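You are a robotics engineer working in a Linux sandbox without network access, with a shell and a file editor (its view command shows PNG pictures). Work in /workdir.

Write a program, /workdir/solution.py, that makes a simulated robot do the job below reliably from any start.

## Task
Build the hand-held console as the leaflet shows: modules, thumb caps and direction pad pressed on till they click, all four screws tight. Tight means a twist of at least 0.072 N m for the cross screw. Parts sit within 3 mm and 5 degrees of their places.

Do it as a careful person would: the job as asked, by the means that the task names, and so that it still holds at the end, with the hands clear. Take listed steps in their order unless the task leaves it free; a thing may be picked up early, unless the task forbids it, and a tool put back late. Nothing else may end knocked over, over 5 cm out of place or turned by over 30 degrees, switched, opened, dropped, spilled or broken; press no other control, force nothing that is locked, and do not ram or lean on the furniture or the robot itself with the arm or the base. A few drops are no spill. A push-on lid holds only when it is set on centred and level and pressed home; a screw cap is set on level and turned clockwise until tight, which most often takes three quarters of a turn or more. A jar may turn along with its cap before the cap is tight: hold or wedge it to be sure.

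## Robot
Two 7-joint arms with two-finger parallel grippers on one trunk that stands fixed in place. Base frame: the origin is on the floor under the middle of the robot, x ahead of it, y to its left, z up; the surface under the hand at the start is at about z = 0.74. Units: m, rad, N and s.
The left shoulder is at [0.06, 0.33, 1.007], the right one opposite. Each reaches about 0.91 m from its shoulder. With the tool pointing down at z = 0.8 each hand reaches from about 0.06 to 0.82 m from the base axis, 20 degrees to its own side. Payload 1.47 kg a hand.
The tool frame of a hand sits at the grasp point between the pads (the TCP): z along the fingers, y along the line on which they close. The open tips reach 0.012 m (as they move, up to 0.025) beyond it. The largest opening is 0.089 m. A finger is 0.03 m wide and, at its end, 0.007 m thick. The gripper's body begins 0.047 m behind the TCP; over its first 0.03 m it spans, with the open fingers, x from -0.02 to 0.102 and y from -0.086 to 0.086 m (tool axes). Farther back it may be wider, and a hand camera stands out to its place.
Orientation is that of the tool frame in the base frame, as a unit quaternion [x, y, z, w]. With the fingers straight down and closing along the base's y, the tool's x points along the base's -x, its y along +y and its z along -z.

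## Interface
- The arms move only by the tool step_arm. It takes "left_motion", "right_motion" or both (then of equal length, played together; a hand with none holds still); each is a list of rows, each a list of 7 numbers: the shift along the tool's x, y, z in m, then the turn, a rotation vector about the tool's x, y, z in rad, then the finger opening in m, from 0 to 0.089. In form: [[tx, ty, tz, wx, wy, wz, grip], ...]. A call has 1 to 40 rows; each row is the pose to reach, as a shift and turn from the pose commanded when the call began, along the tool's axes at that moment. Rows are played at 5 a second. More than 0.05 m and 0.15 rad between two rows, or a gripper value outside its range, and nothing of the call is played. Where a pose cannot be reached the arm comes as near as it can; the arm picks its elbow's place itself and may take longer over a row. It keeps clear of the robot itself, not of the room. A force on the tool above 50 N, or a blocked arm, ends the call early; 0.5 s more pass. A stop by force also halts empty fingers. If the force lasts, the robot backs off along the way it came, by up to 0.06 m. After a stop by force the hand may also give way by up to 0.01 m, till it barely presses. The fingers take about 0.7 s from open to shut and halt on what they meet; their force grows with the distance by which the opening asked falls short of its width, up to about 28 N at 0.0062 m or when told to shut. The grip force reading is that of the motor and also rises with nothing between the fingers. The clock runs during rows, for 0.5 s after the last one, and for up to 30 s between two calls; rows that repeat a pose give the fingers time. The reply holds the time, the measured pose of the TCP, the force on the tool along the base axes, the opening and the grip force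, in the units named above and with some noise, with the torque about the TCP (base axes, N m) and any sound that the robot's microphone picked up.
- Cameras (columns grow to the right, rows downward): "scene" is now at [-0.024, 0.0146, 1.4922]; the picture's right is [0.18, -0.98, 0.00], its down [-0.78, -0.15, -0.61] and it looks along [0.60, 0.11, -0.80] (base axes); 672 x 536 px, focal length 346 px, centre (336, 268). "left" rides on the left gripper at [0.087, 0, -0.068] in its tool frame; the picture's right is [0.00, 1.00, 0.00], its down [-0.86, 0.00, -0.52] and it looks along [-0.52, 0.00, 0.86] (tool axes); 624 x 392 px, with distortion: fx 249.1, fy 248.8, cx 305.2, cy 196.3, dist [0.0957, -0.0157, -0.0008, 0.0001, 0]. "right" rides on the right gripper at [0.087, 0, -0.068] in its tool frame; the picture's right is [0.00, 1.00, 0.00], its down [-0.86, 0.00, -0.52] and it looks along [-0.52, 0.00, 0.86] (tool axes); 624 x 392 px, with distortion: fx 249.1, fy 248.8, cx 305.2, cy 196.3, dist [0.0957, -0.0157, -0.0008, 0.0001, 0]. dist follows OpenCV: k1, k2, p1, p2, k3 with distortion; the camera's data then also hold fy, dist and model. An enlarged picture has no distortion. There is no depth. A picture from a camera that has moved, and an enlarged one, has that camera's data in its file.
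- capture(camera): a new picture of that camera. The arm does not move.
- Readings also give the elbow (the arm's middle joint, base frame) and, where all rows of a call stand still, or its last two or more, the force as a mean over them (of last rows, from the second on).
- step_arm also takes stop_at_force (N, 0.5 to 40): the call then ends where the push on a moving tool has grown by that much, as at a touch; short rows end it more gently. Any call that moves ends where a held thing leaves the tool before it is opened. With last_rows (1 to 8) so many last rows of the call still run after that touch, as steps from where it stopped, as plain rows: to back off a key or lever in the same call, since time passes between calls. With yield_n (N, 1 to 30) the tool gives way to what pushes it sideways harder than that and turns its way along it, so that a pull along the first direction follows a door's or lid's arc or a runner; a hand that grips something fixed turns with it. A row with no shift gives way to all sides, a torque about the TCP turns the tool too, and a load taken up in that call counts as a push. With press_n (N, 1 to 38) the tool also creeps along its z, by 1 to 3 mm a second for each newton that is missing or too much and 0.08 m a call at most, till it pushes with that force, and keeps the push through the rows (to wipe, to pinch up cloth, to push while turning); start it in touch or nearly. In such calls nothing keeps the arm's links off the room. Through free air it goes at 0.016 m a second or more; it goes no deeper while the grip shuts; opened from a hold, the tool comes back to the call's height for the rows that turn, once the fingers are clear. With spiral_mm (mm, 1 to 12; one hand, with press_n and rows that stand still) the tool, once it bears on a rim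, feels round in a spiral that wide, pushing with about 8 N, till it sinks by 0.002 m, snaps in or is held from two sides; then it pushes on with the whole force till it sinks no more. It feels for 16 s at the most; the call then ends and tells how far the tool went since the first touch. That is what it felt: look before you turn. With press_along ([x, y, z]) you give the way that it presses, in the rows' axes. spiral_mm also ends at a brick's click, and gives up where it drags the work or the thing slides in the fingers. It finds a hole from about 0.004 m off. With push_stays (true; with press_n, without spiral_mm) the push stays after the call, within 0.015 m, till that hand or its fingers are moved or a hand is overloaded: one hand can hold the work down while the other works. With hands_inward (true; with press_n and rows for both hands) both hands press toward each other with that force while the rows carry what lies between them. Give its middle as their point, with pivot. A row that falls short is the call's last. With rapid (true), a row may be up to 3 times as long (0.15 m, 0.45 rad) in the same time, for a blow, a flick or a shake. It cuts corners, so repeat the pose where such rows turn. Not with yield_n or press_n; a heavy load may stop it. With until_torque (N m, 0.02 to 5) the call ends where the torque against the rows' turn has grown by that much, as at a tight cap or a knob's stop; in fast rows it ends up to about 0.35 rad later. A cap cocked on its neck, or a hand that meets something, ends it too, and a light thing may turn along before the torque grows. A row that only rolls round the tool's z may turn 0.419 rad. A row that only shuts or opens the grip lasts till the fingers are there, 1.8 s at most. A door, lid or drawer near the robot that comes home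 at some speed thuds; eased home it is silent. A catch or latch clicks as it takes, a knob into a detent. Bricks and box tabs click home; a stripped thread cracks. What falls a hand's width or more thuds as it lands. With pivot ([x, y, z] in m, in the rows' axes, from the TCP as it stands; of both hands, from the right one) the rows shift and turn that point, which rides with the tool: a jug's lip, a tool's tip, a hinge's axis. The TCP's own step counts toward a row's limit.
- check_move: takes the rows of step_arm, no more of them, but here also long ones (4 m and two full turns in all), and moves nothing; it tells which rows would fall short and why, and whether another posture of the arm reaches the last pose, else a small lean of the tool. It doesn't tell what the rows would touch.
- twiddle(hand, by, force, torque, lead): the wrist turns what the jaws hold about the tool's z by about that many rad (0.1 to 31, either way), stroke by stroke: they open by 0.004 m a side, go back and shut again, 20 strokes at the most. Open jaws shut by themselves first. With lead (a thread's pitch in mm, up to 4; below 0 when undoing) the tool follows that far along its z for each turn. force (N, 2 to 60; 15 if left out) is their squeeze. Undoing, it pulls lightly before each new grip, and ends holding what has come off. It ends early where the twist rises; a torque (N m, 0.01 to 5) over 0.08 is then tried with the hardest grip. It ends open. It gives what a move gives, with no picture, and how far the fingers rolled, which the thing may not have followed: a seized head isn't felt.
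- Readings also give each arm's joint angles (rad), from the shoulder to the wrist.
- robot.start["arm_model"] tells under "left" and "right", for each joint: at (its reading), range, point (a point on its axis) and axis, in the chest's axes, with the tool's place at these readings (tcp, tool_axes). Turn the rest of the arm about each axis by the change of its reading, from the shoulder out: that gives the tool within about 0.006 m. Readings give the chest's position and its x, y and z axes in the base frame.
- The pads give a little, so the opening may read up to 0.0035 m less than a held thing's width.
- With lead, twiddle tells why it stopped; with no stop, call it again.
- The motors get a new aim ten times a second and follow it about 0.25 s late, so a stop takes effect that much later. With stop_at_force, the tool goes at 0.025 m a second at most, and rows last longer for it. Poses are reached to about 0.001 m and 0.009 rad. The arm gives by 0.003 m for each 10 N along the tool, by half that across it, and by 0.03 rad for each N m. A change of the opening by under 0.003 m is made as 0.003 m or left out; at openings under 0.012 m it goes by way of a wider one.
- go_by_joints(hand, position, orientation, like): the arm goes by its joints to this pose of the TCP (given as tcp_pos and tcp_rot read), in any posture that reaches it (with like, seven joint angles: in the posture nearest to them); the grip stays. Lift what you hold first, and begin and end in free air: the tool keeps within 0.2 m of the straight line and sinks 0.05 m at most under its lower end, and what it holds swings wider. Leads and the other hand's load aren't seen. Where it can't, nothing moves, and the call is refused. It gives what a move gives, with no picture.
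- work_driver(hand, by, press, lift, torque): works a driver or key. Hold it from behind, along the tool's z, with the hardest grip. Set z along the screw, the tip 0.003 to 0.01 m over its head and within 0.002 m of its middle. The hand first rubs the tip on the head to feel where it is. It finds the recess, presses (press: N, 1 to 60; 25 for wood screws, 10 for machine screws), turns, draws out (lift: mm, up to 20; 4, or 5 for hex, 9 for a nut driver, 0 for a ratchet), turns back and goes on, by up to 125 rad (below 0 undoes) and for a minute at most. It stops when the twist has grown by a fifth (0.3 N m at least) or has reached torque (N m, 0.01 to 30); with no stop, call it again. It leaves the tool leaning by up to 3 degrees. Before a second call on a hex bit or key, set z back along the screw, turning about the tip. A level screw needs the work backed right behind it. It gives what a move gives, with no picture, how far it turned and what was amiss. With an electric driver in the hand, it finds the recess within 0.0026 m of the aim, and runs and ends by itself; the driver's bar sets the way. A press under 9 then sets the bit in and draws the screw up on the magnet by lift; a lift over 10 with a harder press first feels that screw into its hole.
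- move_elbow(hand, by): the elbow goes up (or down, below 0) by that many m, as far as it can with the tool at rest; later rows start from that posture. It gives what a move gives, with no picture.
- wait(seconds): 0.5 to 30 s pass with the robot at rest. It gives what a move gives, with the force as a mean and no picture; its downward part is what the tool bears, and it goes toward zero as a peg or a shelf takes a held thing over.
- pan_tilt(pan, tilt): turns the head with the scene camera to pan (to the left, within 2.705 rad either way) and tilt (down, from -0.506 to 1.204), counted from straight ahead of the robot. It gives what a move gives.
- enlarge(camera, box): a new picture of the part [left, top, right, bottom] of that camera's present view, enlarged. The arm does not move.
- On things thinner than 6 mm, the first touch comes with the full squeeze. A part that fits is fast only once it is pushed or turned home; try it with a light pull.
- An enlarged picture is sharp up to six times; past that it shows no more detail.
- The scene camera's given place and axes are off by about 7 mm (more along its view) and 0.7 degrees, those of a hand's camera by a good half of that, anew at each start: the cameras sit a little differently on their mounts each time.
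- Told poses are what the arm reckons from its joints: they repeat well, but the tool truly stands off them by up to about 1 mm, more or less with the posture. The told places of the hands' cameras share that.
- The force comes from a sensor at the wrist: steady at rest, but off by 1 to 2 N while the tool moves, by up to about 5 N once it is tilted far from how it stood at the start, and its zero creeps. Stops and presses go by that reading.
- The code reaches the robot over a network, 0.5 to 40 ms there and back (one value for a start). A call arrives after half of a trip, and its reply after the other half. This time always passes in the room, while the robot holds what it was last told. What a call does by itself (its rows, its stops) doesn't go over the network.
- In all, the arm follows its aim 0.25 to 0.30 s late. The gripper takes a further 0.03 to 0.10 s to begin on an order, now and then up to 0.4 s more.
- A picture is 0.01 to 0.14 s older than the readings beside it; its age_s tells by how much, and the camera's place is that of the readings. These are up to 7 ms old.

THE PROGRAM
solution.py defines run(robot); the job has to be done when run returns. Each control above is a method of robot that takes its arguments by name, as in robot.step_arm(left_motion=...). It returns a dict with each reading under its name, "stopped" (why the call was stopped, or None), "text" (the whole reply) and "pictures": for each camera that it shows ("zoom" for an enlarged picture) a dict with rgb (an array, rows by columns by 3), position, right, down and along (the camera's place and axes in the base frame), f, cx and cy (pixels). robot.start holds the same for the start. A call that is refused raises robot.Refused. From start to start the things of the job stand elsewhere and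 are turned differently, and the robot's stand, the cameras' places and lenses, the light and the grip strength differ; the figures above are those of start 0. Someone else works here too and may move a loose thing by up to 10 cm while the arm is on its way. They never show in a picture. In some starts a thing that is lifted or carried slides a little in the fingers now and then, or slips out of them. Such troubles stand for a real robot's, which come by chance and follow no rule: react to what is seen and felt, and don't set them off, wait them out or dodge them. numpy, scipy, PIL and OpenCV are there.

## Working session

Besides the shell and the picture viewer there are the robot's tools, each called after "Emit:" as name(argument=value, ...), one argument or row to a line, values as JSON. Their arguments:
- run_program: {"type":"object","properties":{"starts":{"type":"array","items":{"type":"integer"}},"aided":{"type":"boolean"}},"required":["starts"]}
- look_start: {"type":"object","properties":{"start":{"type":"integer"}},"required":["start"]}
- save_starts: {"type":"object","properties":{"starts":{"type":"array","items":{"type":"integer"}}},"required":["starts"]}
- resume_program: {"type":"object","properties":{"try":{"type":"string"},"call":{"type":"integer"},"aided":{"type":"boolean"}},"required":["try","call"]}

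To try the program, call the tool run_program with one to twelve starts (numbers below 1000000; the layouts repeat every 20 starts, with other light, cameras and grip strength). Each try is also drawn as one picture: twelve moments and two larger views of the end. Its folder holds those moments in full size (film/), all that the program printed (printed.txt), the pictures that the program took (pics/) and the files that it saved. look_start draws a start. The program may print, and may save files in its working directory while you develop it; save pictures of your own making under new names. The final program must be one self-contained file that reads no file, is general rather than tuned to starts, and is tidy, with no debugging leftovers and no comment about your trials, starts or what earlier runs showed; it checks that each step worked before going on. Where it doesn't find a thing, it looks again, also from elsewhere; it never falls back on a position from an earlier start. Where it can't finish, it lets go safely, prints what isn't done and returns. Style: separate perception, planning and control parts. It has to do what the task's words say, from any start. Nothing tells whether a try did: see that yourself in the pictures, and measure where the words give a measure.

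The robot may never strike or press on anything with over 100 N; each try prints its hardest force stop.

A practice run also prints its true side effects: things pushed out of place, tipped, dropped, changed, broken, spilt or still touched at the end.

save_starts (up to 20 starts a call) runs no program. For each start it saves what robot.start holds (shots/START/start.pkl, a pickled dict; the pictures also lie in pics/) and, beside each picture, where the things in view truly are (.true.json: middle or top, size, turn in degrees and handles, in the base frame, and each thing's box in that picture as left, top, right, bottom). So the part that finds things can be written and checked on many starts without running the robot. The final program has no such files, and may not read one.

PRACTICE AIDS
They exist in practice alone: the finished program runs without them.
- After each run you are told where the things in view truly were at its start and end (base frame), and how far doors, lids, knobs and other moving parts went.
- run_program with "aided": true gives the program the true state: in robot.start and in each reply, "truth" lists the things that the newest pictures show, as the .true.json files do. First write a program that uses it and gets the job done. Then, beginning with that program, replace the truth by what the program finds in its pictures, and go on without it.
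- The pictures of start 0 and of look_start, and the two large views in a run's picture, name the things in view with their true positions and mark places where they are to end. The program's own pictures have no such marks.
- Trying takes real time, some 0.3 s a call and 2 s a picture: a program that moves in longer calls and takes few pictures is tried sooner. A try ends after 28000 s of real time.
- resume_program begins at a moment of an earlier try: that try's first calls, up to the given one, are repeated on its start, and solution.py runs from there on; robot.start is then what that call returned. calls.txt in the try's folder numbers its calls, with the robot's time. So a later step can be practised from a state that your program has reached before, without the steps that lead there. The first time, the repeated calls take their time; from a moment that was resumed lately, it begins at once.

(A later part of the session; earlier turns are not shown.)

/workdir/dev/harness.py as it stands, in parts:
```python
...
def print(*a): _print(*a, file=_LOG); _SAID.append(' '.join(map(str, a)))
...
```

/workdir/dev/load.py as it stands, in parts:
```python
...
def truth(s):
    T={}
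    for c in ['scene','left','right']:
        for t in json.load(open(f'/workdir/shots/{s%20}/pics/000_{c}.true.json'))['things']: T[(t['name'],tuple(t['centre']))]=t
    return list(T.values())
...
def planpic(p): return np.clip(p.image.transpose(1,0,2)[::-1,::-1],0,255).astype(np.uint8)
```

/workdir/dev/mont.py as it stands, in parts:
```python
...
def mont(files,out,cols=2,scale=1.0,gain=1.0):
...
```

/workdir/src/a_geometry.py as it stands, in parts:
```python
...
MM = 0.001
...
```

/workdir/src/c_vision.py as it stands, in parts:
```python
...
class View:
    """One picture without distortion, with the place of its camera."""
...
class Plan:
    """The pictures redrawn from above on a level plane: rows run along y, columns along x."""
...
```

```bash
cd /workdir; cat src/g_job.py; cat dev/harness.py; cat dev/m1.py
```

```text
# ======================================================================== the job: looking

class Lookout:
    """Moves the cameras to where they are needed, and keeps what they have shown."""

    def __init__(self, robot, hands, room, console, planner):
        self.robot, self.hands, self.room, self.console, self.planner = robot, hands, room, console, planner
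        self.head = Camera(robot, "scene", robot.start["pictures"]["scene"])
        self.survey = None
        self.taken, self.refuted, self.last_seen = [], [], {}

    def use(self, hand):
        for other in self.hands:
            if other is not hand:
                other.park()
        return hand

    def look_over_bench(self, pan=0.1):
        for hand in self.hands:
            hand.park()
        self.robot.pan_tilt(pan=pan, tilt=0.88)
        camera = View(self.robot.capture(camera="scene")["pictures"]["scene"]).camera
        area = np.array([(x, y, BENCH) for x in (0.2, 0.94) for y in (-0.5, 0.7)])
        self.survey = Survey([View(picture) for picture in self.head.pictures(camera, area, 0.7 * MM, 8)], BENCH)
        self.taken = []
        foot = self.survey.leaflet()
        if foot is not None:
            self.room.foot = shift(-0.008) @ foot

    def candidates(self, shape):
        survey = self.survey
        points = survey.plan.points
        allowed = (points[..., 0] < self.room.foot[0, 3]) & (points[..., 1] < 0.6) & (points[..., 1] > -0.5)
        if self.console.pose is not None and shape is not BACK:
            allowed &= ~survey.covered_by(BACK, self.console.pose, 0)
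        for place in [place for kind, place in self.taken if kind is shape]:
            allowed &= ~survey.covered_by(shape, place, 8 * MM)
        rated = [(rating - 0.3 * sum(kind is shape and apart(pose, place) < 0.012 for kind, place in self.refuted), pose)
                 for rating, pose in survey.candidates(shape, allowed)]
        return [pose for rating, pose in sorted(rated, key=lambda entry: -entry[0]) if rating > 0]

    def inspect(self, shape, guess, doubt, hands=None):
        """Looks closely for the part near a guessed pose. Returns None where it is not there."""
        way = self.planner.viewpoint(guess[:3, 3], max(0.19, 1.9 * (shape.radius + doubt)), hands or self.hands)
        if np.isinf(way.cost):
            return None
        hand = self.use(way.hand)
        hand.opening = WIDE_OPEN
        hand.travel(way.goal)
        if hand.width < WIDE_OPEN - 0.005:
            hand.set_fingers(WIDE_OPEN)
        step = float(np.clip(shape.radius / 60, 0.35 * MM, 1.5 * MM))
        around = guess[:3, 3] + (shape.radius + doubt) * np.array([(1, 1, 0), (1, -1, 0), (-1, 1, 0), (-1, -1, 0)])
        wide = hand.photograph(around, step / 2, 2)
        blockers = self.console.blockers(but=shape)
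        bases = hand.bench + (shape.rests if hand.calibrated else np.linspace(-0.008, 0.008, 4))
        rated = recognise(shape, wide, guess[:2, 3] - doubt, guess[:2, 3] + doubt, bases, step, blockers)
        if not rated or rated[0][0] < 0.3:
            return None
        pose = rated[0][1].pose
        views = hand.photograph(bounds(shape, pose, 0.004), 0.15 * MM, 3)
        rating, result = best_turn(shape, pose, views, step, 0.25 if shape is BOARD else 0.01, blockers)
        return Found(shape, result.pose, Clutter(wide, shape, result.pose, hand.bench)) if rating > 0.55 else None

    def find(self, shape):
        """Looks for a loose part until a close look confirms it."""
        if shape in self.last_seen:
            found = self.inspect(shape, self.last_seen.pop(shape), 0.03)
            if found is not None:
                return found
            self.look_over_bench()
        for pan in (0.1, -0.15, 0.35, 0.1):
            for guess in self.candidates(shape)[:3]:
                found = self.inspect(shape, guess, 0.028)
                if found is not None:
                    return found
                self.refuted.append((shape, guess))
            self.look_over_bench(pan)
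        raise Setback(f"no {shape.name} is to be seen")

    def calibrate(self, hand, pose):
        """Finds how the hand's camera sits, by looking at the back shell from many sides. Returns the shell's pose."""
        self.use(hand).set_fingers(WIDE_OPEN)
        poses = self.planner.calibration_poses(hand, pose)
        if len(poses) < 3:
            raise Setback("the back shell cannot be seen from enough sides")
        sightings = []
        for tool in poses:
            try:
                hand.travel(tool)
            except Setback:
                continue
            views = hand.photograph(bounds(BACK, pose, 0.008), 0.2 * MM, 3)
            doubt = 0.014 if len(sightings) < 3 else 0.005
            result = track(BACK, pose, views, doubt, rises=np.arange(0.001 - doubt, doubt, 0.004))
            result = fit(BACK, result.pose, views, [0.005] * 3 + [0.02] * 3, np.array([1.5, 1, 0.6, 0.4]) * MM)
            if result.quality > 0.7:
                sightings.append((views[0].told, hand.mount, result))
                hand.mount, pose, misses = camera_mount(sightings)
        if len(sightings) < min(5, len(poses)) or np.median(misses) > 1.2 * MM:
            hand.mount = np.eye(4)
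            raise Setback("the looks at the back shell do not agree")
        hand.bench, hand.calibrated = pose[2, 3], True
        return pose

    def sight_loose(self, hand, shape, pose):
        """Measures a part that lies within a few millimetres of the pose. Returns its pose and the pictures."""
        views = hand.photograph(bounds(shape, pose, 0.008), most=2)
        blockers = self.console.blockers(but=shape)
        if tilt_of(pose) > 0.06:
            result = settle_fit(shape, pose, views, 0.003, 0.06, blockers)
        else:
            result = track(shape, levelled(pose), views, 0.006, blockers)
        if result.quality < 0.5:
            raise Setback(f"the {shape.name} is no longer where it was")
        return result.pose, views

    def sight_again(self, hand, shape, pose, earlier):
        """Sharpens a part's pose by a second look from another place."""
        views = hand.photograph(bounds(shape, pose, 0.003), most=2)
        blockers = self.console.blockers(but=shape)
        pose = settle_fit(shape, pose, earlier + views, 1 * MM, 0.02, blockers).pose
        if settle_fit(shape, pose, views, 0.6 * MM, blockers=blockers).quality < 0.4:
            raise Setback(f"the {shape.name} is no longer where it was")
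        return pose

    def sight_load(self, hand):
        """Measures how the part sits between the fingers."""
        load = hand.load
        views = hand.photograph(bounds(load.shape, hand.pose @ load.hold, 0.005), most=3)
        result = held_fit(load.shape, load.hold, hand.pose, views)
        if result.quality < 0.45:
            raise Setback(f"the {load.shape.name} does not sit in the fingers as it should")
        load.hold = inverse(hand.pose) @ result.pose

    def photograph_seat(self, hand, step):
        seat = self.console.pose @ step.seat
        reach = max(0.05, step.shape.radius + 0.015)
        points = bounds(step.guide, self.console.pose_of(step.guide), 0.003)
        views = hand.photograph(seat[:3, 3] + np.clip(points - seat[:3, 3], -reach, reach), most=3)
        if hand.load is not None:
            for view in views:
                view.covers.append((hand.load.shape.solids, hand.pose @ hand.load.hold))
        return views

    def sight_console(self, guide, views, doubt):
        """Corrects the console's pose by one of its parts."""
        before, blockers = self.console.pose_of(guide), self.console.blockers(but=guide)
        if doubt > 1.5 * MM:
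            result = track(guide, levelled(before), views, doubt, blockers)
        else:
            result = settle_fit(guide, before, views, doubt, 0.004, blockers)
        if result.quality < 0.45:
            raise Setback("the console is no longer where it was")
        self.console.correct(guide, result.pose)

    def sight_seated(self, hand, step, seat):
        """Measures, from two places, how far the part is from its seat."""
        tool, views = hand.pose, []
        hand.opening = WIDE_OPEN
        for backs in ((0,), (0.07, 0.04, 0.02, -0.03)):
            hand.travel(self.planner.first_within_reach(hand, [shift(z=0.015) @ tool @ shift(-back) for back in backs]))
            views += hand.photograph(bounds(step.shape, self.console.pose @ seat, 0.03), most=2)
        guide = FRONT if step.shape is FRONT else step.guide
        self.console.fitted.append((step.shape, seat))
        found = track(guide, levelled(self.console.pose_of(guide)), views, 0.008, self.console.blockers(but=guide))
        self.console.fitted.pop()
        if step.shape is not FRONT:
            self.console.correct(guide, found.pose)
        result = settle_fit(step.shape, self.console.pose @ seat, views, 2 * MM, 0.05, self.console.blockers())
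        guide = found
        miss = untwist(inverse(self.console.pose @ seat) @ result.pose)
        print("seated", step.shape.name, miss * 1e3, round(result.quality, 2), round(guide.quality, 2))
        return miss


# ======================================================================== the job: handling

class Workshop:
    """Builds the console, step by step."""

    def __init__(self, robot):
        self.robot = robot
        room = Room()
        self.hands = [Hand(robot, side, room) for side in ("left", "right")]
        self.console = Console()
        self.planner = Planner(self.hands, room, self.console)
        self.lookout = Lookout(robot, self.hands, room, self.console, self.planner)

    def pick(self, shape, way):
        """Takes the part, after a last look from the side of the fingers and from just above it."""
        hand, grip, lookout = way.hand, way.grip, self.lookout
        lookout.last_seen[shape] = way.start
        lookout.use(hand).rise()
        hand.opening = grip.opening
        lift = shift(z=max(0.0, shape.size[2] - grip.tips) + 0.012)
        hand.travel(self.planner.first_within_reach(
            hand, [lift @ way.start @ grip.tool @ shift(-back, 0, -0.02) for back in (0.05, 0.025, 0)]))
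        if abs(hand.width - grip.opening) > 3 * MM:
            hand.set_fingers(grip.opening)
        pose, views = lookout.sight_loose(hand, shape, way.start)
        hand.travel(lift @ pose @ grip.tool)
        pose = lookout.sight_again(hand, shape, pose, views)
        grasp = pose @ grip.tool
        self.planner.failed_grasps.append(grasp)
        hand.settle(lift @ grasp, tolerance=0.5 * MM)
        if not hand.glide(grasp, 1.5 * MM, stop_at_force=3.5):
            raise Setback(f"the fingers met something beside the {shape.name}")
        hand.settle(grasp, tolerance=0.7 * MM)
        hand.set_fingers(grip.width - 8 * MM)
        if not -3.6 * MM < hand.width - grip.width < 2 * MM:
            hand.set_fingers(grip.opening)
            raise Setback(f"the fingers did not close on the {shape.name}")
        self.planner.failed_grasps.pop()
        hold = inverse(hand.pose) @ pose
        hold[1, 3] = inverse(grip.tool)[1, 3]
        hand.load = Load(shape, hold, hand.width)
        lookout.taken.append((shape, pose))
        hand.glide(shift(z=0.006) @ hand.pose, 2 * MM)
        hand.rise()

    def put_down(self, hand, pose, opening):
        """Sets the held part on the bench."""
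        load = hand.load
        pose = flat(*pose[:2, 3], hand.bench, yaw_of(pose))
        hand.travel(hand.raised(pose @ inverse(load.hold)))
        self.lookout.sight_load(hand)
        hand.travel(shift(z=0.005) @ pose @ inverse(load.hold))
        hand.feel_down(0.008)
        self.lookout.last_seen[load.shape] = hand.pose @ load.hold
        hand.let_go(opening)
        hand.rise()

    def offer(self, hand, step, seat):
        """Brings the held part just over its seat, measuring both on the way. Returns the tool's pose at the seat."""
        def target():
            return self.console.pose @ seat @ inverse(hand.load.hold)
        lookout = self.lookout
        ways = [(0, 0.1), (0, -0.1), (0, 0.06), (0, -0.06)] if step.shape is FRONT else [(-0.06, 0), (-0.04, 0), (-0.02, 0)]
        hand.travel(self.planner.first_within_reach(
            hand, [shift(z=step.entry + 0.03) @ target() @ shift(*way) for way in ways + [(0, 0)]]))
        lookout.sight_load(hand)
        views = lookout.photograph_seat(hand, step)
        lookout.sight_console(step.guide, views, 0.006)
        hand.travel(shift(z=step.entry + 0.005) @ target())
        lookout.sight_load(hand)
        lookout.sight_console(step.guide, views + lookout.photograph_seat(hand, step), 0.8 * MM)
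        corners = apply(hand.load.hold, corners_of(step.shape)[::2] * 0.7)
        hand.settle(shift(z=step.entry + 0.002) @ target(), corners)
        return target()

    def insert(self, hand, step, target, grip):
        hand.rest()
        snaps = hand.snaps
        spare = 0.003 if step.shape is FRONT else -0.0015
        hand.feel_down(hand.pose[2, 3] - target[2, 3] - spare)
        hand.rest()
        print("short by", round(1e3 * (hand.pose[2, 3] - target[2, 3]), 2))
        if step.forces and hand.snaps == snaps:
            hand.press(step.forces)
            print("short by", round(1e3 * (hand.pose[2, 3] - target[2, 3]), 2), hand.snaps - snaps)
        pose = hand.pose @ hand.load.hold
        hand.let_go(grip.width + 7 * MM)
        hand.withdraw()
        if step.forces and hand.snaps == snaps:
            self.press_home(hand, step, pose)

    def press_home(self, hand, step, pose):
        """Presses on the part's top with the shut fingers."""
        crown = apply(pose, step.crown)
        tool = flat(*crown, yaw_of(hand.pose)) @ DOWN @ shift(z=-finger_reach(0))
        hand.set_fingers(0)
        hand.travel(shift(z=0.006) @ tool)
        hand.feel_down(0.014)
        print("touch", round(1e3 * (hand.pose[2, 3] - tool[2, 3]), 2))
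        snapped = hand.press((10, 18, 26, 34))
        print("top press", snapped)
        hand.withdraw()

    def fetch(self, step):
        """Takes up the step's part so that it can be fitted, by way of a place on the bench if need be."""
        for last in (False, False, True):
            found = self.lookout.find(step.shape)
            way = self.planner.to_seat(step, found)
            if way.cost > 4 and not last:
                self.lookout.look_over_bench()
                relay = self.planner.to_relay(step, found, self.lookout.survey)
                if relay.cost + 1 < way.cost:
                    self.pick(step.shape, relay)
                    self.put_down(relay.hand, relay.goal, relay.grip.opening)
                    continue
            if np.isinf(way.cost):
                raise Setback(f"no hand can bring the {step.shape.name} to its place")
            self.pick(step.shape, way)
            return way

    def install(self, step):
        way = self.fetch(step)
        seat = inverse(self.console.pose) @ way.goal
        target = self.offer(way.hand, step, seat)
        self.insert(way.hand, step, target, way.grip)
        self.lookout.sight_seated(way.hand, step, seat)
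        self.console.fitted.append((step.shape, step.seat))
        self.lookout.last_seen.pop(step.shape)

    def set_up(self):
        lookout = self.lookout
        lookout.look_over_bench()
        seen_at = lookout.candidates(BACK)[0]
        found = lookout.find(BACK)
        left, right = self.hands
        found.pose = lookout.calibrate(left, found.pose)
        spot = work_spot(lookout.survey, seen_at, [hand.arm.shoulder for hand in self.hands])
        if not np.allclose(spot, levelled(seen_at)):
            spot = flat(*(spot[:3, 3] + found.pose[:3, 3] - seen_at[:3, 3]),
                        yaw_of(found.pose) + wrap(yaw_of(spot) - yaw_of(seen_at)))
            way = self.planner.choose(found, [(0, spot)], LOOSE_GRIPS[BACK], self.planner.bench_cost, [left])
            self.pick(BACK, way)
            self.put_down(left, spot, way.grip.opening)
            found = lookout.find(BACK)
        self.console.pose = lookout.calibrate(right, found.pose)
        self.console.fitted = [(BACK, np.eye(4))]


def run(robot):
    shop = Workshop(robot)
    shop.set_up()
    for step in INNER_STEPS + OUTER_STEPS:
        shop.install(step)


# ---------------- dev harness
import sys, glob, pickle, time, traceback, os, re
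np.set_printoptions(precision=2, suppress=True, linewidth=220)
_LOG = open('log.txt', 'w', buffering=1)
_print = print
def print(*a): _print(*a, file=_LOG); _SAID.append(' '.join(map(str, a)))
_SAID = []
def log(*a): _print(*a, file=_LOG)
def fmt(X): return '(%.1f %.1f %.1f yaw %.1f tilt %.1f)' % (*(X[:3, 3] * 1e3), np.degrees(yaw_of(X)), np.degrees(tilt_of(X)))
SHAPES = {s.name + ('*' if s is SCREW else ''): s for s in globals().values() if isinstance(s, Shape)}
class Spy:
    def __init__(s, r, n=0): s.r = r; s.n = n; s.start = r.start; s.Refused = r.Refused; s.t = time.time(); s.truth = {}; s.pics = 0
    def __getattr__(s, name):
        f = getattr(s.r, name)
        def call(**k):
            t = time.time()
            try: o = f(**k)
            except s.Refused as e: log('  REFUSED', name, e); s.n += COUNT_REFUSED; raise
            s.n += 1
            for x in o.get('truth', []) or []: s.truth.setdefault(x['name'], []).append(x)
            if name in ('enlarge', 'capture'):
                for p in o['pictures'].values(): p['n'] = s.n
                return o
            side = k.get('hand') or ('left' if 'left_motion' in k else 'right')
            rows = k.get(side + '_motion'); rest = {a: b for a, b in k.items() if not a.endswith('motion') and a not in ('hand', 'position', 'orientation', 'like')}
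            extra = ' | '.join(l for l in o['text'].split('\n') if l.strip() and not re.match(r'(time|left_|right_|chest|head pan|truth|left joints allow|right joints allow)', l))
            R = Rotation.from_quat(o[side + '_tcp_rot']).as_matrix()
            log('  #%d t%.0f r%.1f %s %s' % (s.n, o['time'], time.time() - t, name[:4], side[0]), '%dx%s' % (len(rows), np.array(rows[-1]) * 1e3) if rows else np.array(o[side + '_joint angles']), rest or '',
                'p', np.array(o[side + '_tcp_pos']) * 1e3, 'F', np.array(o[side + '_force']), 'M', np.array(o[side + '_moment']) * 1e3, 'w%.1f g%.0f' % (o[side + '_grip_width'] * 1e3, o[side + '_grasp_force']), extra[:400], 'STOP:' + o['stopped'] if o.get('stopped') else '')
            return o
        return call
COUNT_REFUSED = 1
_view = View.__init__
def _vinit(s, picture, *a, **k): _view(s, picture, *a, **k); s.n = picture.get('n', 0); s.picture = picture
View.__init__ = _vinit
_FITS = []
_T0 = time.time()
def _show(x): return x.name if isinstance(x, Shape) else x.side if isinstance(x, Hand) else x.shape.name if isinstance(x, (Step, Found)) else fmt(x) if getattr(x, 'shape', 0) == (4, 4) else ('way %.2f %s' % (x.cost, x.hand.side if x.hand else '') + (' w%.0f slant %.2f' % (x.grip.width * 1e3, x.grip.slant) if x.grip else '') + (' to ' + fmt(x.goal) if x.goal is not None else '')) if isinstance(x, Way) else ''
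def _wrap(C, name):
    f = getattr(C, name)
    def g(s, *a, **k):
        if C is not Planner: log('>', name, *map(_show, a), '[%.0fs]' % (time.time() - _T0))
        r = f(s, *a, **k)
        if C is Planner and getattr(a[1], 'clutter', 0) is not None: log('>', name, _show(r))
        return r
    setattr(C, name, g)
for _C in (Workshop, Lookout):
    for _n in [n for n in vars(_C) if n[0] != '_' and n not in ('use', 'photograph_seat') and not n.startswith('sight') and callable(getattr(_C, n))]: _wrap(_C, _n)
_wrap(Planner, 'to_seat'); _wrap(Planner, 'to_relay')
_depth = [0]
def _spyfit(name):
    f = globals()[name]
    def g(shape, *a, **k):
        _depth[0] += 1
        try: r = f(shape, *a, **k)
        finally: _depth[0] -= 1
        if _depth[0] == 0:
            views = next(x for x in a if isinstance(x, list) and x and isinstance(x[0], View))
            rating, res = (r[0] if r else (0, None)) if isinstance(r, list) else r if isinstance(r, tuple) else (-1, r)
            if res is not None and len(views[0].covers):
                log('   ', name, shape.name, [v.n for v in views], fmt(res.pose), 'q%.2f s%.0f' % (res.quality, res.support), 'rating %.2f' % rating if rating >= 0 else '',
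                    'moved', untwist(inverse(a[1]) @ res.pose @ inverse(a[0])) * 1e3 if name == 'held_fit' else untwist(inverse(a[0]) @ res.pose) * 1e3 if getattr(a[0], 'shape', 0) == (4, 4) else '')
                if len(views[0].covers): _FITS.append((name, [n for n, x in SHAPES.items() if x is shape][0], res.pose, a[0] if getattr(a[0], 'shape', 0) == (4, 4) else None, [(v.n, {k: x for k, x in v.picture.items() if k != 'rgb'}, v.mount, v.covers) for v in views]))
        return r
    globals()[name] = g
for _n in ('fit', 'settle_fit', 'track', 'best_turn', 'recognise', 'held_fit'): _spyfit(_n)
_cm = camera_mount
def camera_mount(s):
    r = _cm(s); log('    mount', untwist(r[0]) * 1e3, fmt(r[1]), np.array(r[2]) * 1e3); return r
class _P(pickle.Pickler):
    def persistent_id(s, o):
        if isinstance(o, Spy): return ('robot',)
        if isinstance(o, Shape): return ('shape', [n for n, x in SHAPES.items() if x is o][0])
        if isinstance(o, Survey): return ('survey', [v.picture for v in o.views])
        if isinstance(o, type) and o.__name__ in globals() and globals()[o.__name__] is o and o.__module__ == Workshop.__module__: return ('class', o.__name__)
def checkpoint(shop, tag):
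    with open('ck_%s.pkl' % tag, 'wb') as f: _P(f).dump((shop.robot.n, shop))
    log('CHECKPOINT', tag, 'call', shop.robot.n)
def restore(robot, path):
    spy = Spy(robot)
    class U(pickle.Unpickler):
        def persistent_load(s, p):
            return spy if p[0] == 'robot' else SHAPES[p[1]] if p[0] == 'shape' else globals()[p[1]] if p[0] == 'class' else Survey([View(x) for x in p[1]], BENCH)
    spy.n, shop = U(open(path, 'rb')).load()
    return shop
def resume(robot, path, n=None):
    shop = restore(robot, glob.glob('/workdir/runs/' + path)[0])
    if n: shop.robot.n = n
    if 'left_tcp_pos' in robot.start:
        for h in shop.hands: h.note(robot.start)
    return shop
def run(robot):
    try: main(robot)
    except Exception: log(traceback.format_exc()); _SAID.append(" < ".join(f.name for f in traceback.extract_tb(sys.exc_info()[2])[::-1] if f.name != "g") + " " + repr(sys.exc_info()[1]))
    pickle.dump(_FITS, open('fits.pkl', 'wb'))
    _print('\n'.join(_SAID)[-1500:])
def main(robot):
    shop = Workshop(Spy(robot))
    shop.set_up(); checkpoint(shop, 'setup')
    for k, step in enumerate(INNER_STEPS + OUTER_STEPS):
        shop.install(step); checkpoint(shop, k)
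```

```bash
cd /workdir; for f in dev/m6.py dev/m7.py dev/m8.py dev/m9.py; do echo "--- $f"; cat $f; done; cat dev/fv.py dev/load.py dev/mont.py dev/sub.py
```

```text
--- dev/m6.py
def observe(o, point, yaw=None):
    if yaw is not None:
        o.opening = WIDE_OPEN; o.travel(o.raised(looking_at(point, 0.22, yaw, 1.0)))
    o.photograph(point + np.array([(1,1,1),(-1,-1,-1)]) * 0.015, 0.05 * MM)
def main(robot):
    shop = resume(robot, '020*/ck_7.pkl'); L = shop.lookout
    step = SCREW_STEPS[2]
    L.last_seen[LYING_SCREW] = flat(0.656, -0.18, BENCH, 0)
    way = shop.fetch(step); h = way.hand
    checkpoint(shop, 'held')
    seat = inverse(shop.console.pose) @ way.goal
    h.photograph(bounds(LYING_SCREW, h.pose @ h.load.hold, 0.01), 0.05 * MM)
    L.sight_load(h)
    target = lambda: shop.console.pose @ seat @ inverse(h.load.hold)
    h.travel(h.raised(shift(z=0.03) @ target() @ shift(0, 0, -0.03)))
    L.sight_load(h)
    views = L.photograph_seat(h, step)
    L.sight_console(step.guide, views, 0.006)
    h.travel(shift(z=0.008) @ target())
    L.sight_load(h)
    L.sight_console(step.guide, views + L.photograph_seat(h, step), 0.8 * MM)
    checkpoint(shop, 'over')
    print(h.side, fmt(h.pose), fmt(shop.console.pose @ step.seat))
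--- dev/m7.py
def look_screw(shop, h, hole, guess, yaw, slants=(0.0, 0.6)):
    views = []
    for slant in slants:
        h.travel(h.raised(looking_at(hole[:3, 3], 0.13, yaw, slant)))
        v = h.photograph(bounds(SCREW, hole, 0.03), 0.1 * MM); views += v
    shop.lookout.sight_console(FRONT, views, 0.004)
    return views
def main(robot):
    shop = resume(robot, '021*/ck_over.pkl'); L = shop.lookout
    step = SCREW_STEPS[2]; h = shop.hands[1]
    seat = min(step.seats(), key=lambda s: np.linalg.norm(untwist(inverse(shop.console.pose @ s) @ h.pose @ h.load.hold)[3:]))
    L.sight_load(h)
    target = lambda: shop.console.pose @ seat @ inverse(h.load.hold)
    tip = apply(h.load.hold @ Screw.LYING, [(0, 0, Screw.TIP)])
    h.settle(shift(z=0.006) @ target(), tip, 0.25 * MM)
    L.sight_load(h); L.sight_console(FRONT, L.photograph_seat(h, step), 0.6 * MM)
    def tipat(): return apply(inverse(shop.console.pose @ step.seat), apply(h.pose, tip))[0] * 1e3 + [0, 0, 47.5]
    print('tip', tipat())
    h.rest(); h.feel_down(0.007, 1.5, 0.4 * MM); h.rest()
    print('tip', tipat()); 
    h.photograph(bounds(LYING_SCREW, h.pose @ h.load.hold, 0.01), 0.05 * MM)
    checkpoint(shop, 'in')
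    h.let_go(0.016)
    h.photograph(bounds(SCREW, shop.console.pose @ step.seat, 0.01), 0.05 * MM)
    h.glide(shift(z=0.02) @ h.pose, 3 * MM); h.rise()
    hole = shop.console.pose @ step.seat
    views = look_screw(shop, h, hole, None, 0.5)
    hole = shop.console.pose @ step.seat
    fits = [fit(SCREW, hole @ shift(x * MM, y * MM, z * MM), views, [0.002, 0.002, 0.002, 0.1, 0.1, 1e-4], np.array([2.5, 1.5, 0.8, 0.5, 0.3]) * MM, shop.console.blockers()) for x, y, z in ((0,0,0),(0,0,2),(0,0,-2),(1,0,0),(0,1,0))]
    r = max(fits, key=lambda r: r.quality)
    print('screw', untwist(inverse(hole) @ r.pose) * 1e3, r.quality)
    checkpoint(shop, 'free')
--- dev/m8.py
def look_screw(shop, h, step, z):
    views = []; hole = shop.console.pose @ step.seat
    for slant in (0.6, 0.0):
        h.travel(h.raised(looking_at(hole[:3, 3], 0.13, 0.5, slant)))
        v = h.photograph(bounds(SCREW, hole, 0.03), 0.1 * MM); views += v
    shop.lookout.sight_console(FRONT, views, 0.004)
    hole = shop.console.pose @ step.seat
    fits = [fit(SCREW, hole @ shift(x * MM, y * MM, z * MM), views, [0.002, 0.002, 0.002, 0.1, 0.1, 1e-4], np.array([2.5, 1.5, 0.8, 0.5, 0.3]) * MM, shop.console.blockers()) for x, y, z in ((0,0,0),(0,0,1.5),(0,0,-2),(0,0,-4),(1,0,0),(0,1,0))]
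    r = max(fits, key=lambda r: r.quality)
    m = untwist(inverse(hole) @ r.pose); print('screw', m * 1e3, r.quality)
    return 47.5 * MM + m[2]
def main(robot):
    shop = resume(robot, '022*/ck_free.pkl'); L = shop.lookout
    step = SCREW_STEPS[2]; h = shop.hands[1]
    z = 48.4 * MM
    for by in (6.3, 20, 25):
        hole = shop.console.pose @ shift(*step.seat[:2, 3], z)
        tool = flat(*hole[:3, 3], 0.5) @ shift(z=-0.7 * MM) @ DOWN @ shift(z=-finger_reach(0.009))
        h.opening = 0.017
        h.travel(shift(z=0.008) @ tool); h.settle(shift(z=0.006) @ tool, tolerance=0.25 * MM)
        h.glide(tool, 1.5 * MM, stop_at_force=3); h.rest()
        log('miss', (h.pose[:3, 3] - tool[:3, 3]) * 1e3)
        h.note(shop.robot.twiddle(hand=h.side, by=by, force=15, torque=0.1, lead=0.8))
        log(h.text[:600])
        h.opening = h.width; h.withdraw()
        z = look_screw(shop, h, step, z)
        checkpoint(shop, 'tw%d' % by)
--- dev/m9.py
def main(robot):
    shop = resume(robot, '024*/ck_down.pkl', 606); L = shop.lookout
    h = shop.hands[1]; h.opening = WIDE_OPEN; h.set_fingers(WIDE_OPEN)
    out = []
    for p, d, yaw, slant, r in (((0.72, -0.157, 0.755), 0.2, 0, 0, 0.12), ((0.72, -0.157, 0.755), 0.2, 0, -0.7, 0.12), ((0.72, -0.25, 0.755), 0.13, 0, 0, 0.015), ((0.72, -0.25, 0.755), 0.13, 1.57, -0.6, 0.015), ((0.72, -0.25, 0.755), 0.13, 0, -0.6, 0.015),  ((0.72, -0.08, 0.755), 0.16, 1.57, 0.9, 0.04)):
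        p = np.array(p)
        try: h.travel(h.raised(looking_at(p, d, yaw, slant)))
        except Setback as e: print(e); continue
        out += [(v.picture, v.mount) for v in h.photograph(p + np.array([(0.015, r, 0.01), (-0.015, -r, -0.01)]), 0.05 * MM, 1 if r < .1 else 2)]
    pickle.dump(out, open('driver.pkl', 'wb'))
    o = shop.robot.capture(camera='right'); print([t for t in o.get('truth', []) if 'driver' in t['name']])
    checkpoint(shop, 'seen')
exec(open('/workdir/dev/load.py').read())
from PIL import Image
import os
SHAPES = {s.name + ('*' if s is SCREW else ''): s for s in list(globals().values()) if isinstance(s, Shape)}
def load_fits(run):
    run=glob.glob(f'/workdir/runs/{run}*')[0]
    F=pickle.load(open(run+'/fits.pkl','rb'));files=sorted(glob.glob(run+'/pics/*.png'))
    index={}
    for f in files:
        j=json.load(open(f[:-4]+'.json'))
        j=j.get('camera',j) if isinstance(j.get('camera'),dict) else j
        index.setdefault((tuple(np.round(j['position'],4)),round(j['cx'],1),round(j['cy'],1)),[]).append(f)
    def views(entry):
        out=[]
        for n,p,m,c in entry[4]:
            fs=index[(tuple(np.round(p['position'],4)),round(p['cx'],1),round(p['cy'],1))]
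            v=View(dict(p,rgb=np.array(Image.open(fs[-1]).convert('RGB'))),m,c);v.n=n;out.append(v)
        return out
    return F,views
def last_with(F,n): return [e for e in F if any(v[0]==n for v in e[4])]
if __name__=='__main__' and len(sys.argv)>2:
    F,views=load_fits(sys.argv[1]);ims=[]
    for n in map(int,sys.argv[2:]):
        E=last_with(F,n);v=[v for v in views(E[-1]) if v.n==n][0];im=None
        for k,(name,e) in enumerate({e[1]:e for e in E}.items()):
            sh,X=SHAPES[name],e[2]
            if sh is LYING_SCREW: sh,X=SCREW,X@Screw.LYING
            im=overlay(sh,X,v,im,[(255,0,255),(0,255,0),(0,128,255)][k%3])
        cv2.putText(im,str(n),(5,20),0,.6,(255,255,0),2);ims.append(im)
    mont(ims,'/workdir/pics/m.png',2 if len(ims)<5 else 3,1 if len(ims)<5 else .8)
import sys,pickle,glob,time,json;sys.path.insert(0,'/workdir/dev')
for _f in sorted(glob.glob('/workdir/src/*.py')): exec(compile(open(_f).read(),_f,'exec'))
from mont import mont
np.set_printoptions(precision=2,suppress=True,linewidth=200)
def truth(s):
    T={}
    for c in ['scene','left','right']:
        for t in json.load(open(f'/workdir/shots/{s%20}/pics/000_{c}.true.json'))['things']: T[(t['name'],tuple(t['centre']))]=t
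    return list(T.values())
def bright(rgb): return (255*(rgb/255)**.7).astype(np.uint8)
def overlay(shape,pose,v,im=None,col=(255,0,255)):
    im=bright(v.rgb) if im is None else im
    P=edge_matches(shape,pose,v,.0005)
    for u,w in zip(v.project(P[0])[0],P[3]): cv2.circle(im,(int(u[0]*8),int(u[1]*8)),8,col if w>0 else (255,255,0),-1,cv2.LINE_AA,3)
    return im
def fmt(X): return '(%.1f %.1f %.1f yaw %.1f tilt %.1f)'%(*(X[:3,3]*1e3),np.degrees(yaw_of(X)),np.degrees(tilt_of(X)))
def planpic(p): return np.clip(p.image.transpose(1,0,2)[::-1,::-1],0,255).astype(np.uint8)
import sys,glob
from PIL import Image
def mont(files,out,cols=2,scale=1.0,gain=1.0):
    ims=[Image.open(f).convert('RGB') if isinstance(f,str) else Image.fromarray(f) for f in files]
    w=int(max(i.width for i in ims)*scale);h=int(max(i.height for i in ims)*scale)
    M=Image.new('RGB',(w*cols,h*((len(ims)+cols-1)//cols)))
    for k,i in enumerate(ims):
        if scale!=1: i=i.resize((int(i.width*scale),int(i.height*scale)),Image.LANCZOS)
        if gain!=1: i=i.point(lambda v:int(255*(v/255)**(1/gain)))
        M.paste(i,((k%cols)*w,(k//cols)*h))
    M.save(out)
if __name__=='__main__':
    mont(sys.argv[4:],'/workdir/pics/m.png',int(sys.argv[1]),float(sys.argv[2]),float(sys.argv[3]))
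def sub(p,a,b):
    p='/workdir/'+(p if '/' in p else __import__('glob').glob('/workdir/src/'+p+'*')[0][9:])
    s=open(p).read(); assert s.count(a)==1,(p,a,s.count(a)); open(p,'w').write(s.replace(a,b))
def between(p,a,b,new):
    p='/workdir/'+(p if '/' in p else __import__('glob').glob('/workdir/src/'+p+'*')[0][9:])
    s=open(p).read(); assert s.count(a)==1,(p,a,s.count(a)); i=s.index(a); j=s.index(b,i+1) if b else len(s); open(p,'w').write(s[:i]+new+s[j:])
```

```bash
cd /workdir; python3 - <<'E'
import json,glob
for s in range(20):
    t=json.load(open(glob.glob(f'shots/{s}/pics/*scene*.true.json')[0]))
    t=t if isinstance(t,list) else t.get('things',t)
    if s==0:
        for x in t:
            if 'driver' in x['name'] or 'leaf' in x['name'] or 'block' in x['name']: print(x)
    for x in t:
        if 'driver' in x['name']: print(s,{k:v for k,v in x.items() if k not in('box','name')})
E
ls runs/027_start0/pics | tail -20
```

```text
{'name': 'screw block', 'centre': [0.654, -0.085, 0.747], 'size': [0.11, 0.024, 0.014], 'yaw': -90.0, 'tilt': 0, 'foot_top_z': [0.74, 0.754], 'box': [394, 239, 434, 254]}
664_zoom.json
664_zoom.png
667_zoom.json
667_zoom.png
668_zoom.json
668_zoom.png
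672_zoom.json
672_zoom.png
673_zoom.json
673_zoom.png
678_zoom.json
678_zoom.png
686_zoom.json
686_zoom.png
693_zoom.json
693_zoom.png
694_right.json
694_right.png
```

```bash
cd /workdir; cat > /tmp/a.py <<'E'
exec(open('/workdir/dev/load.py').read())
print(sorted({t['name'] for t in truth(0)}))
for s in range(20):
    for x in truth(s):
        if 'driver' in x['name']: print(s,{k:v for k,v in x.items() if k not in('box','name')})
E
python3 /tmp/a.py; cat runs/027_start0/printed.txt | head -30; ls shots/0/pics
```

```text
['beige back shell', 'black screen', 'black thumb cap', 'blue processor module', 'cross screw', 'green main board', 'orange direction pad', 'red amplifier module', 'round speaker', 'screw block', 'silver flat battery', 'teal front shell']
the arm does not reach there
[{'name': 'cross screwdriver', 'centre': [0.72, -0.157, 0.755], 'size': [0.204, 0.034, 0.031], 'yaw': -91.0, 'tilt': 0, 'foot_top_z': [0.74, 0.771], 'handles': [[0.721, -0.101, 0.755]]}]
000_left.json
000_left.png
000_left.true.json
000_right.json
000_right.png
000_right.true.json
000_scene.json
000_scene.png
000_scene.true.json
```

View /workdir/pics/m.png

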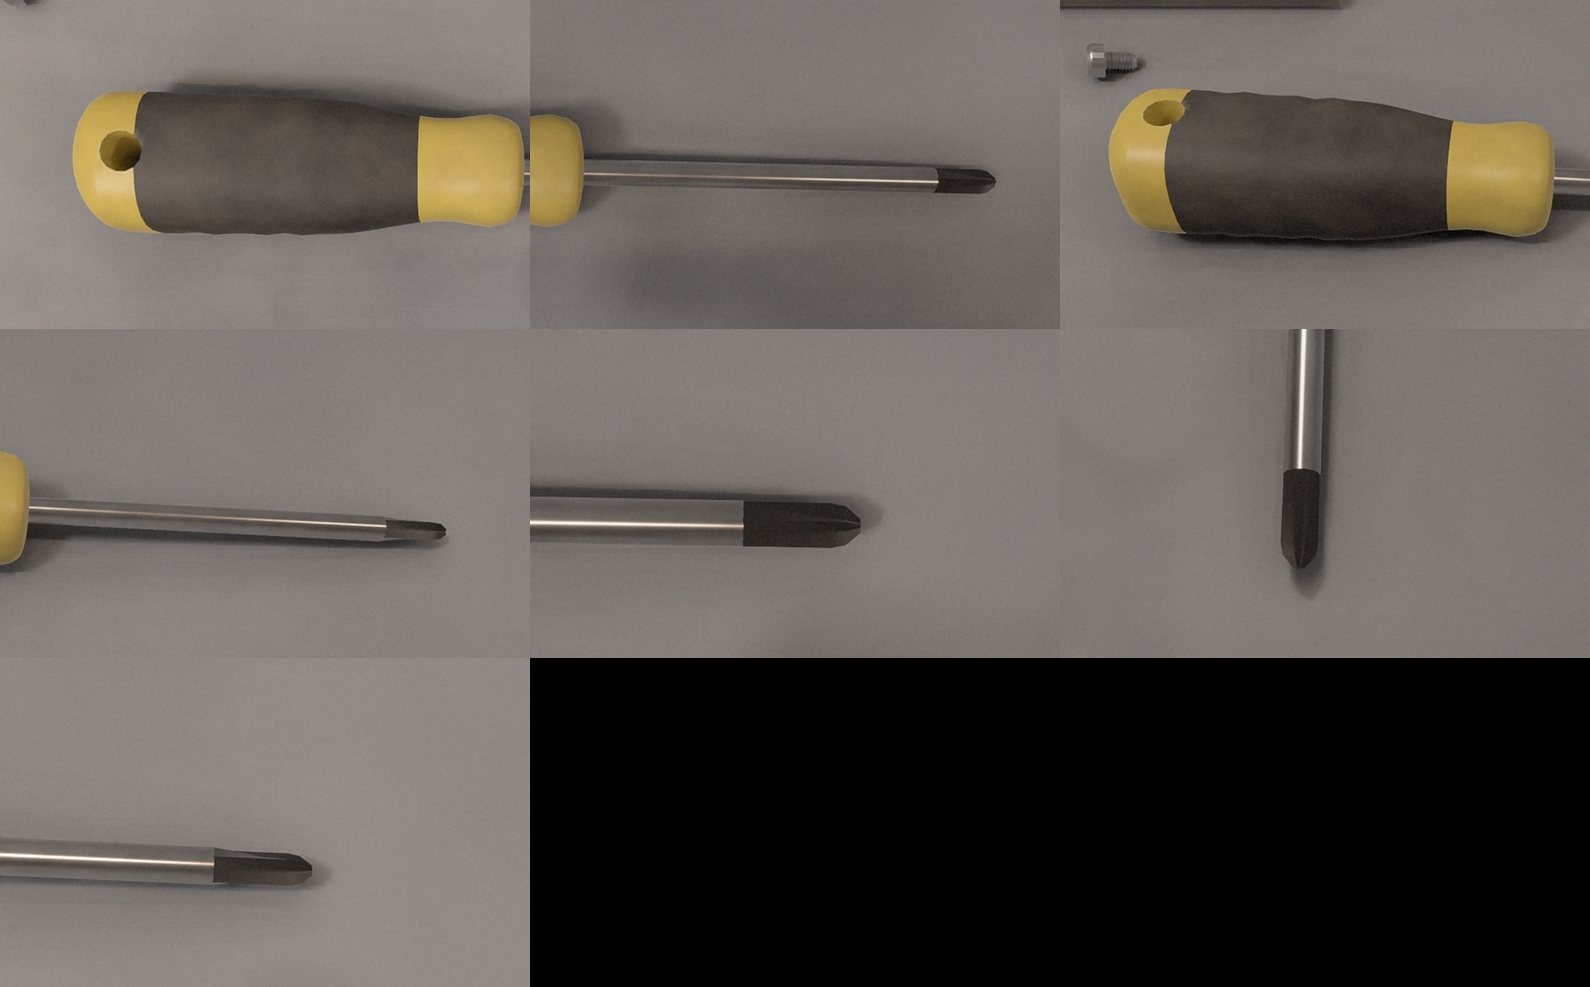

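```bash
cd /workdir; cat > /tmp/a.py <<'E'
exec(open('/workdir/dev/load.py').read())
D=pickle.load(open('/workdir/runs/027_start0/driver.pkl','rb'))
V=[View(p,m) for p,m in D]
for v in V: print(v.eye*1e3)
ims=[]
for vs in (V[:2],V[2:4]):
    p=Plan(vs,(0.695,-0.27),(0.745,-0.045),0.755,0.15*MM)
    im=np.ascontiguousarray(planpic(p))
    for y in np.arange(-0.27,-0.045,0.01):
        c=int(round((-0.045-y)/0.00015)); cv2.line(im,(c,0),(c,12),(255,0,0),1); cv2.putText(im,'%d'%round(y*1e3),(c-15,26),0,.4,(255,0,0),1)
    for x in np.arange(0.70,0.745,0.005):
        r=int(round((0.745-x)/0.00015)); cv2.line(im,(0,r),(12,r),(255,0,0),1); cv2.putText(im,'%d'%round(x*1e3),(14,r+4),0,.4,(255,0,0),1)
    ims.append(im)
mont(ims,'/workdir/pics/m.png',1,1)
E
python3 /tmp/a.py
```

```text
[ 720.22 -156.23  957.44]
[ 720.22 -156.23  957.54]
[ 589.81 -156.51  935.4 ]
[ 589.81 -156.51  935.4 ]
[ 719.82 -250.02  920.04]
[ 719.91 -325.    937.47]
[ 645.4  -249.32  937.67]
```

View /workdir/pics/m.png

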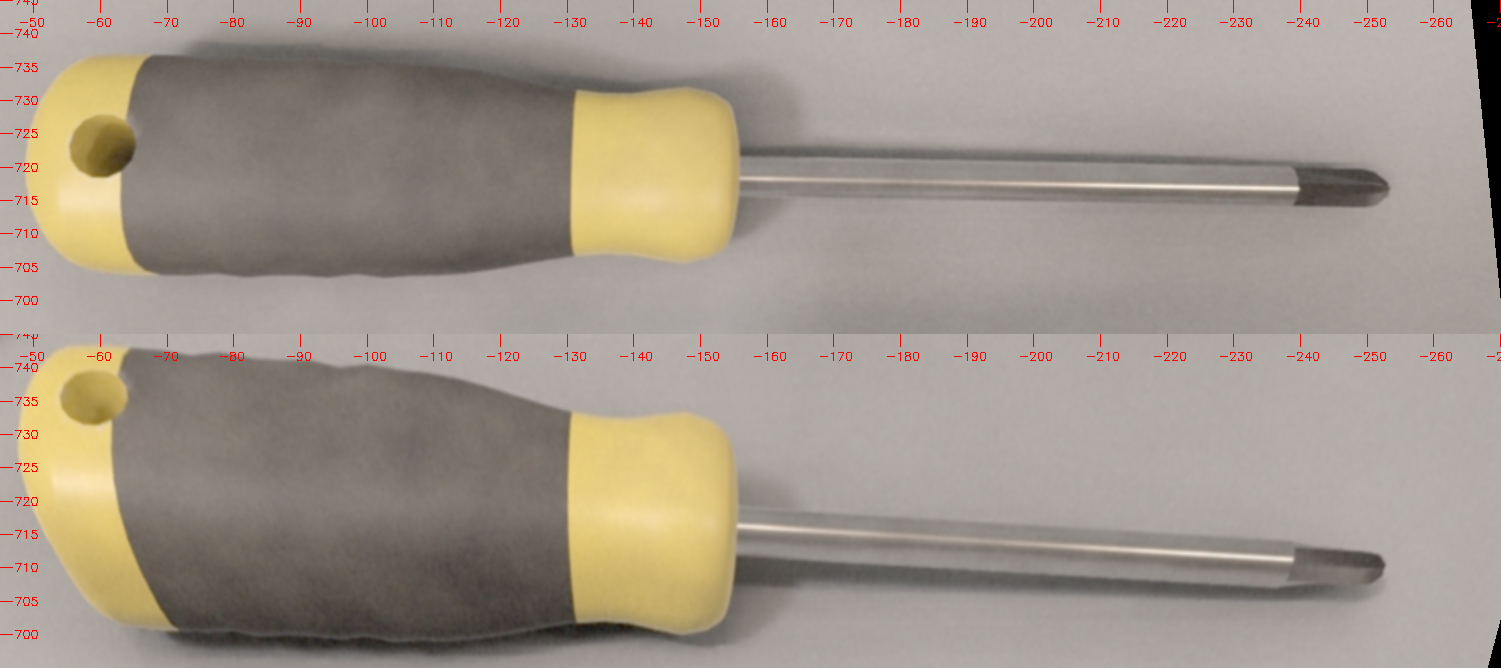

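```bash
cd /workdir; cat dev/x12.py; cat > /tmp/a.py <<'E'
exec(open('/workdir/dev/load.py').read())
ims=[]
for s in range(20):
    st=pickle.load(open(f'/workdir/shots/{s}/start.pkl','rb'))
    vs=[View(st['pictures']['scene'])]
    p=Plan(vs,(0.5,-0.42),(0.92,0.3),0.75,2*MM)
    im=np.ascontiguousarray(planpic(p)); cv2.putText(im,str(s),(3,15),0,.5,(255,0,0),1); ims.append(im)
mont(ims,'/workdir/pics/m.png',4,1)
E
python3 /tmp/a.py
```

```text
exec(open('/workdir/dev/load.py').read())
ims=[]
for s in map(int,sys.argv[1:]):
    D=pickle.load(open(f'dev/surveys/{s}.pkl','rb'));V=[View(d) for d in D[1:]]
    p=Plan(V,(0.3,-0.52),(0.9,0.55),.748,1.5*MM); im=planpic(p).copy(); cv2.putText(im,str(s),(5,20),0,.6,(255,255,0),2); ims.append(im)
mont(ims,'pics/m.png',2,1)
```

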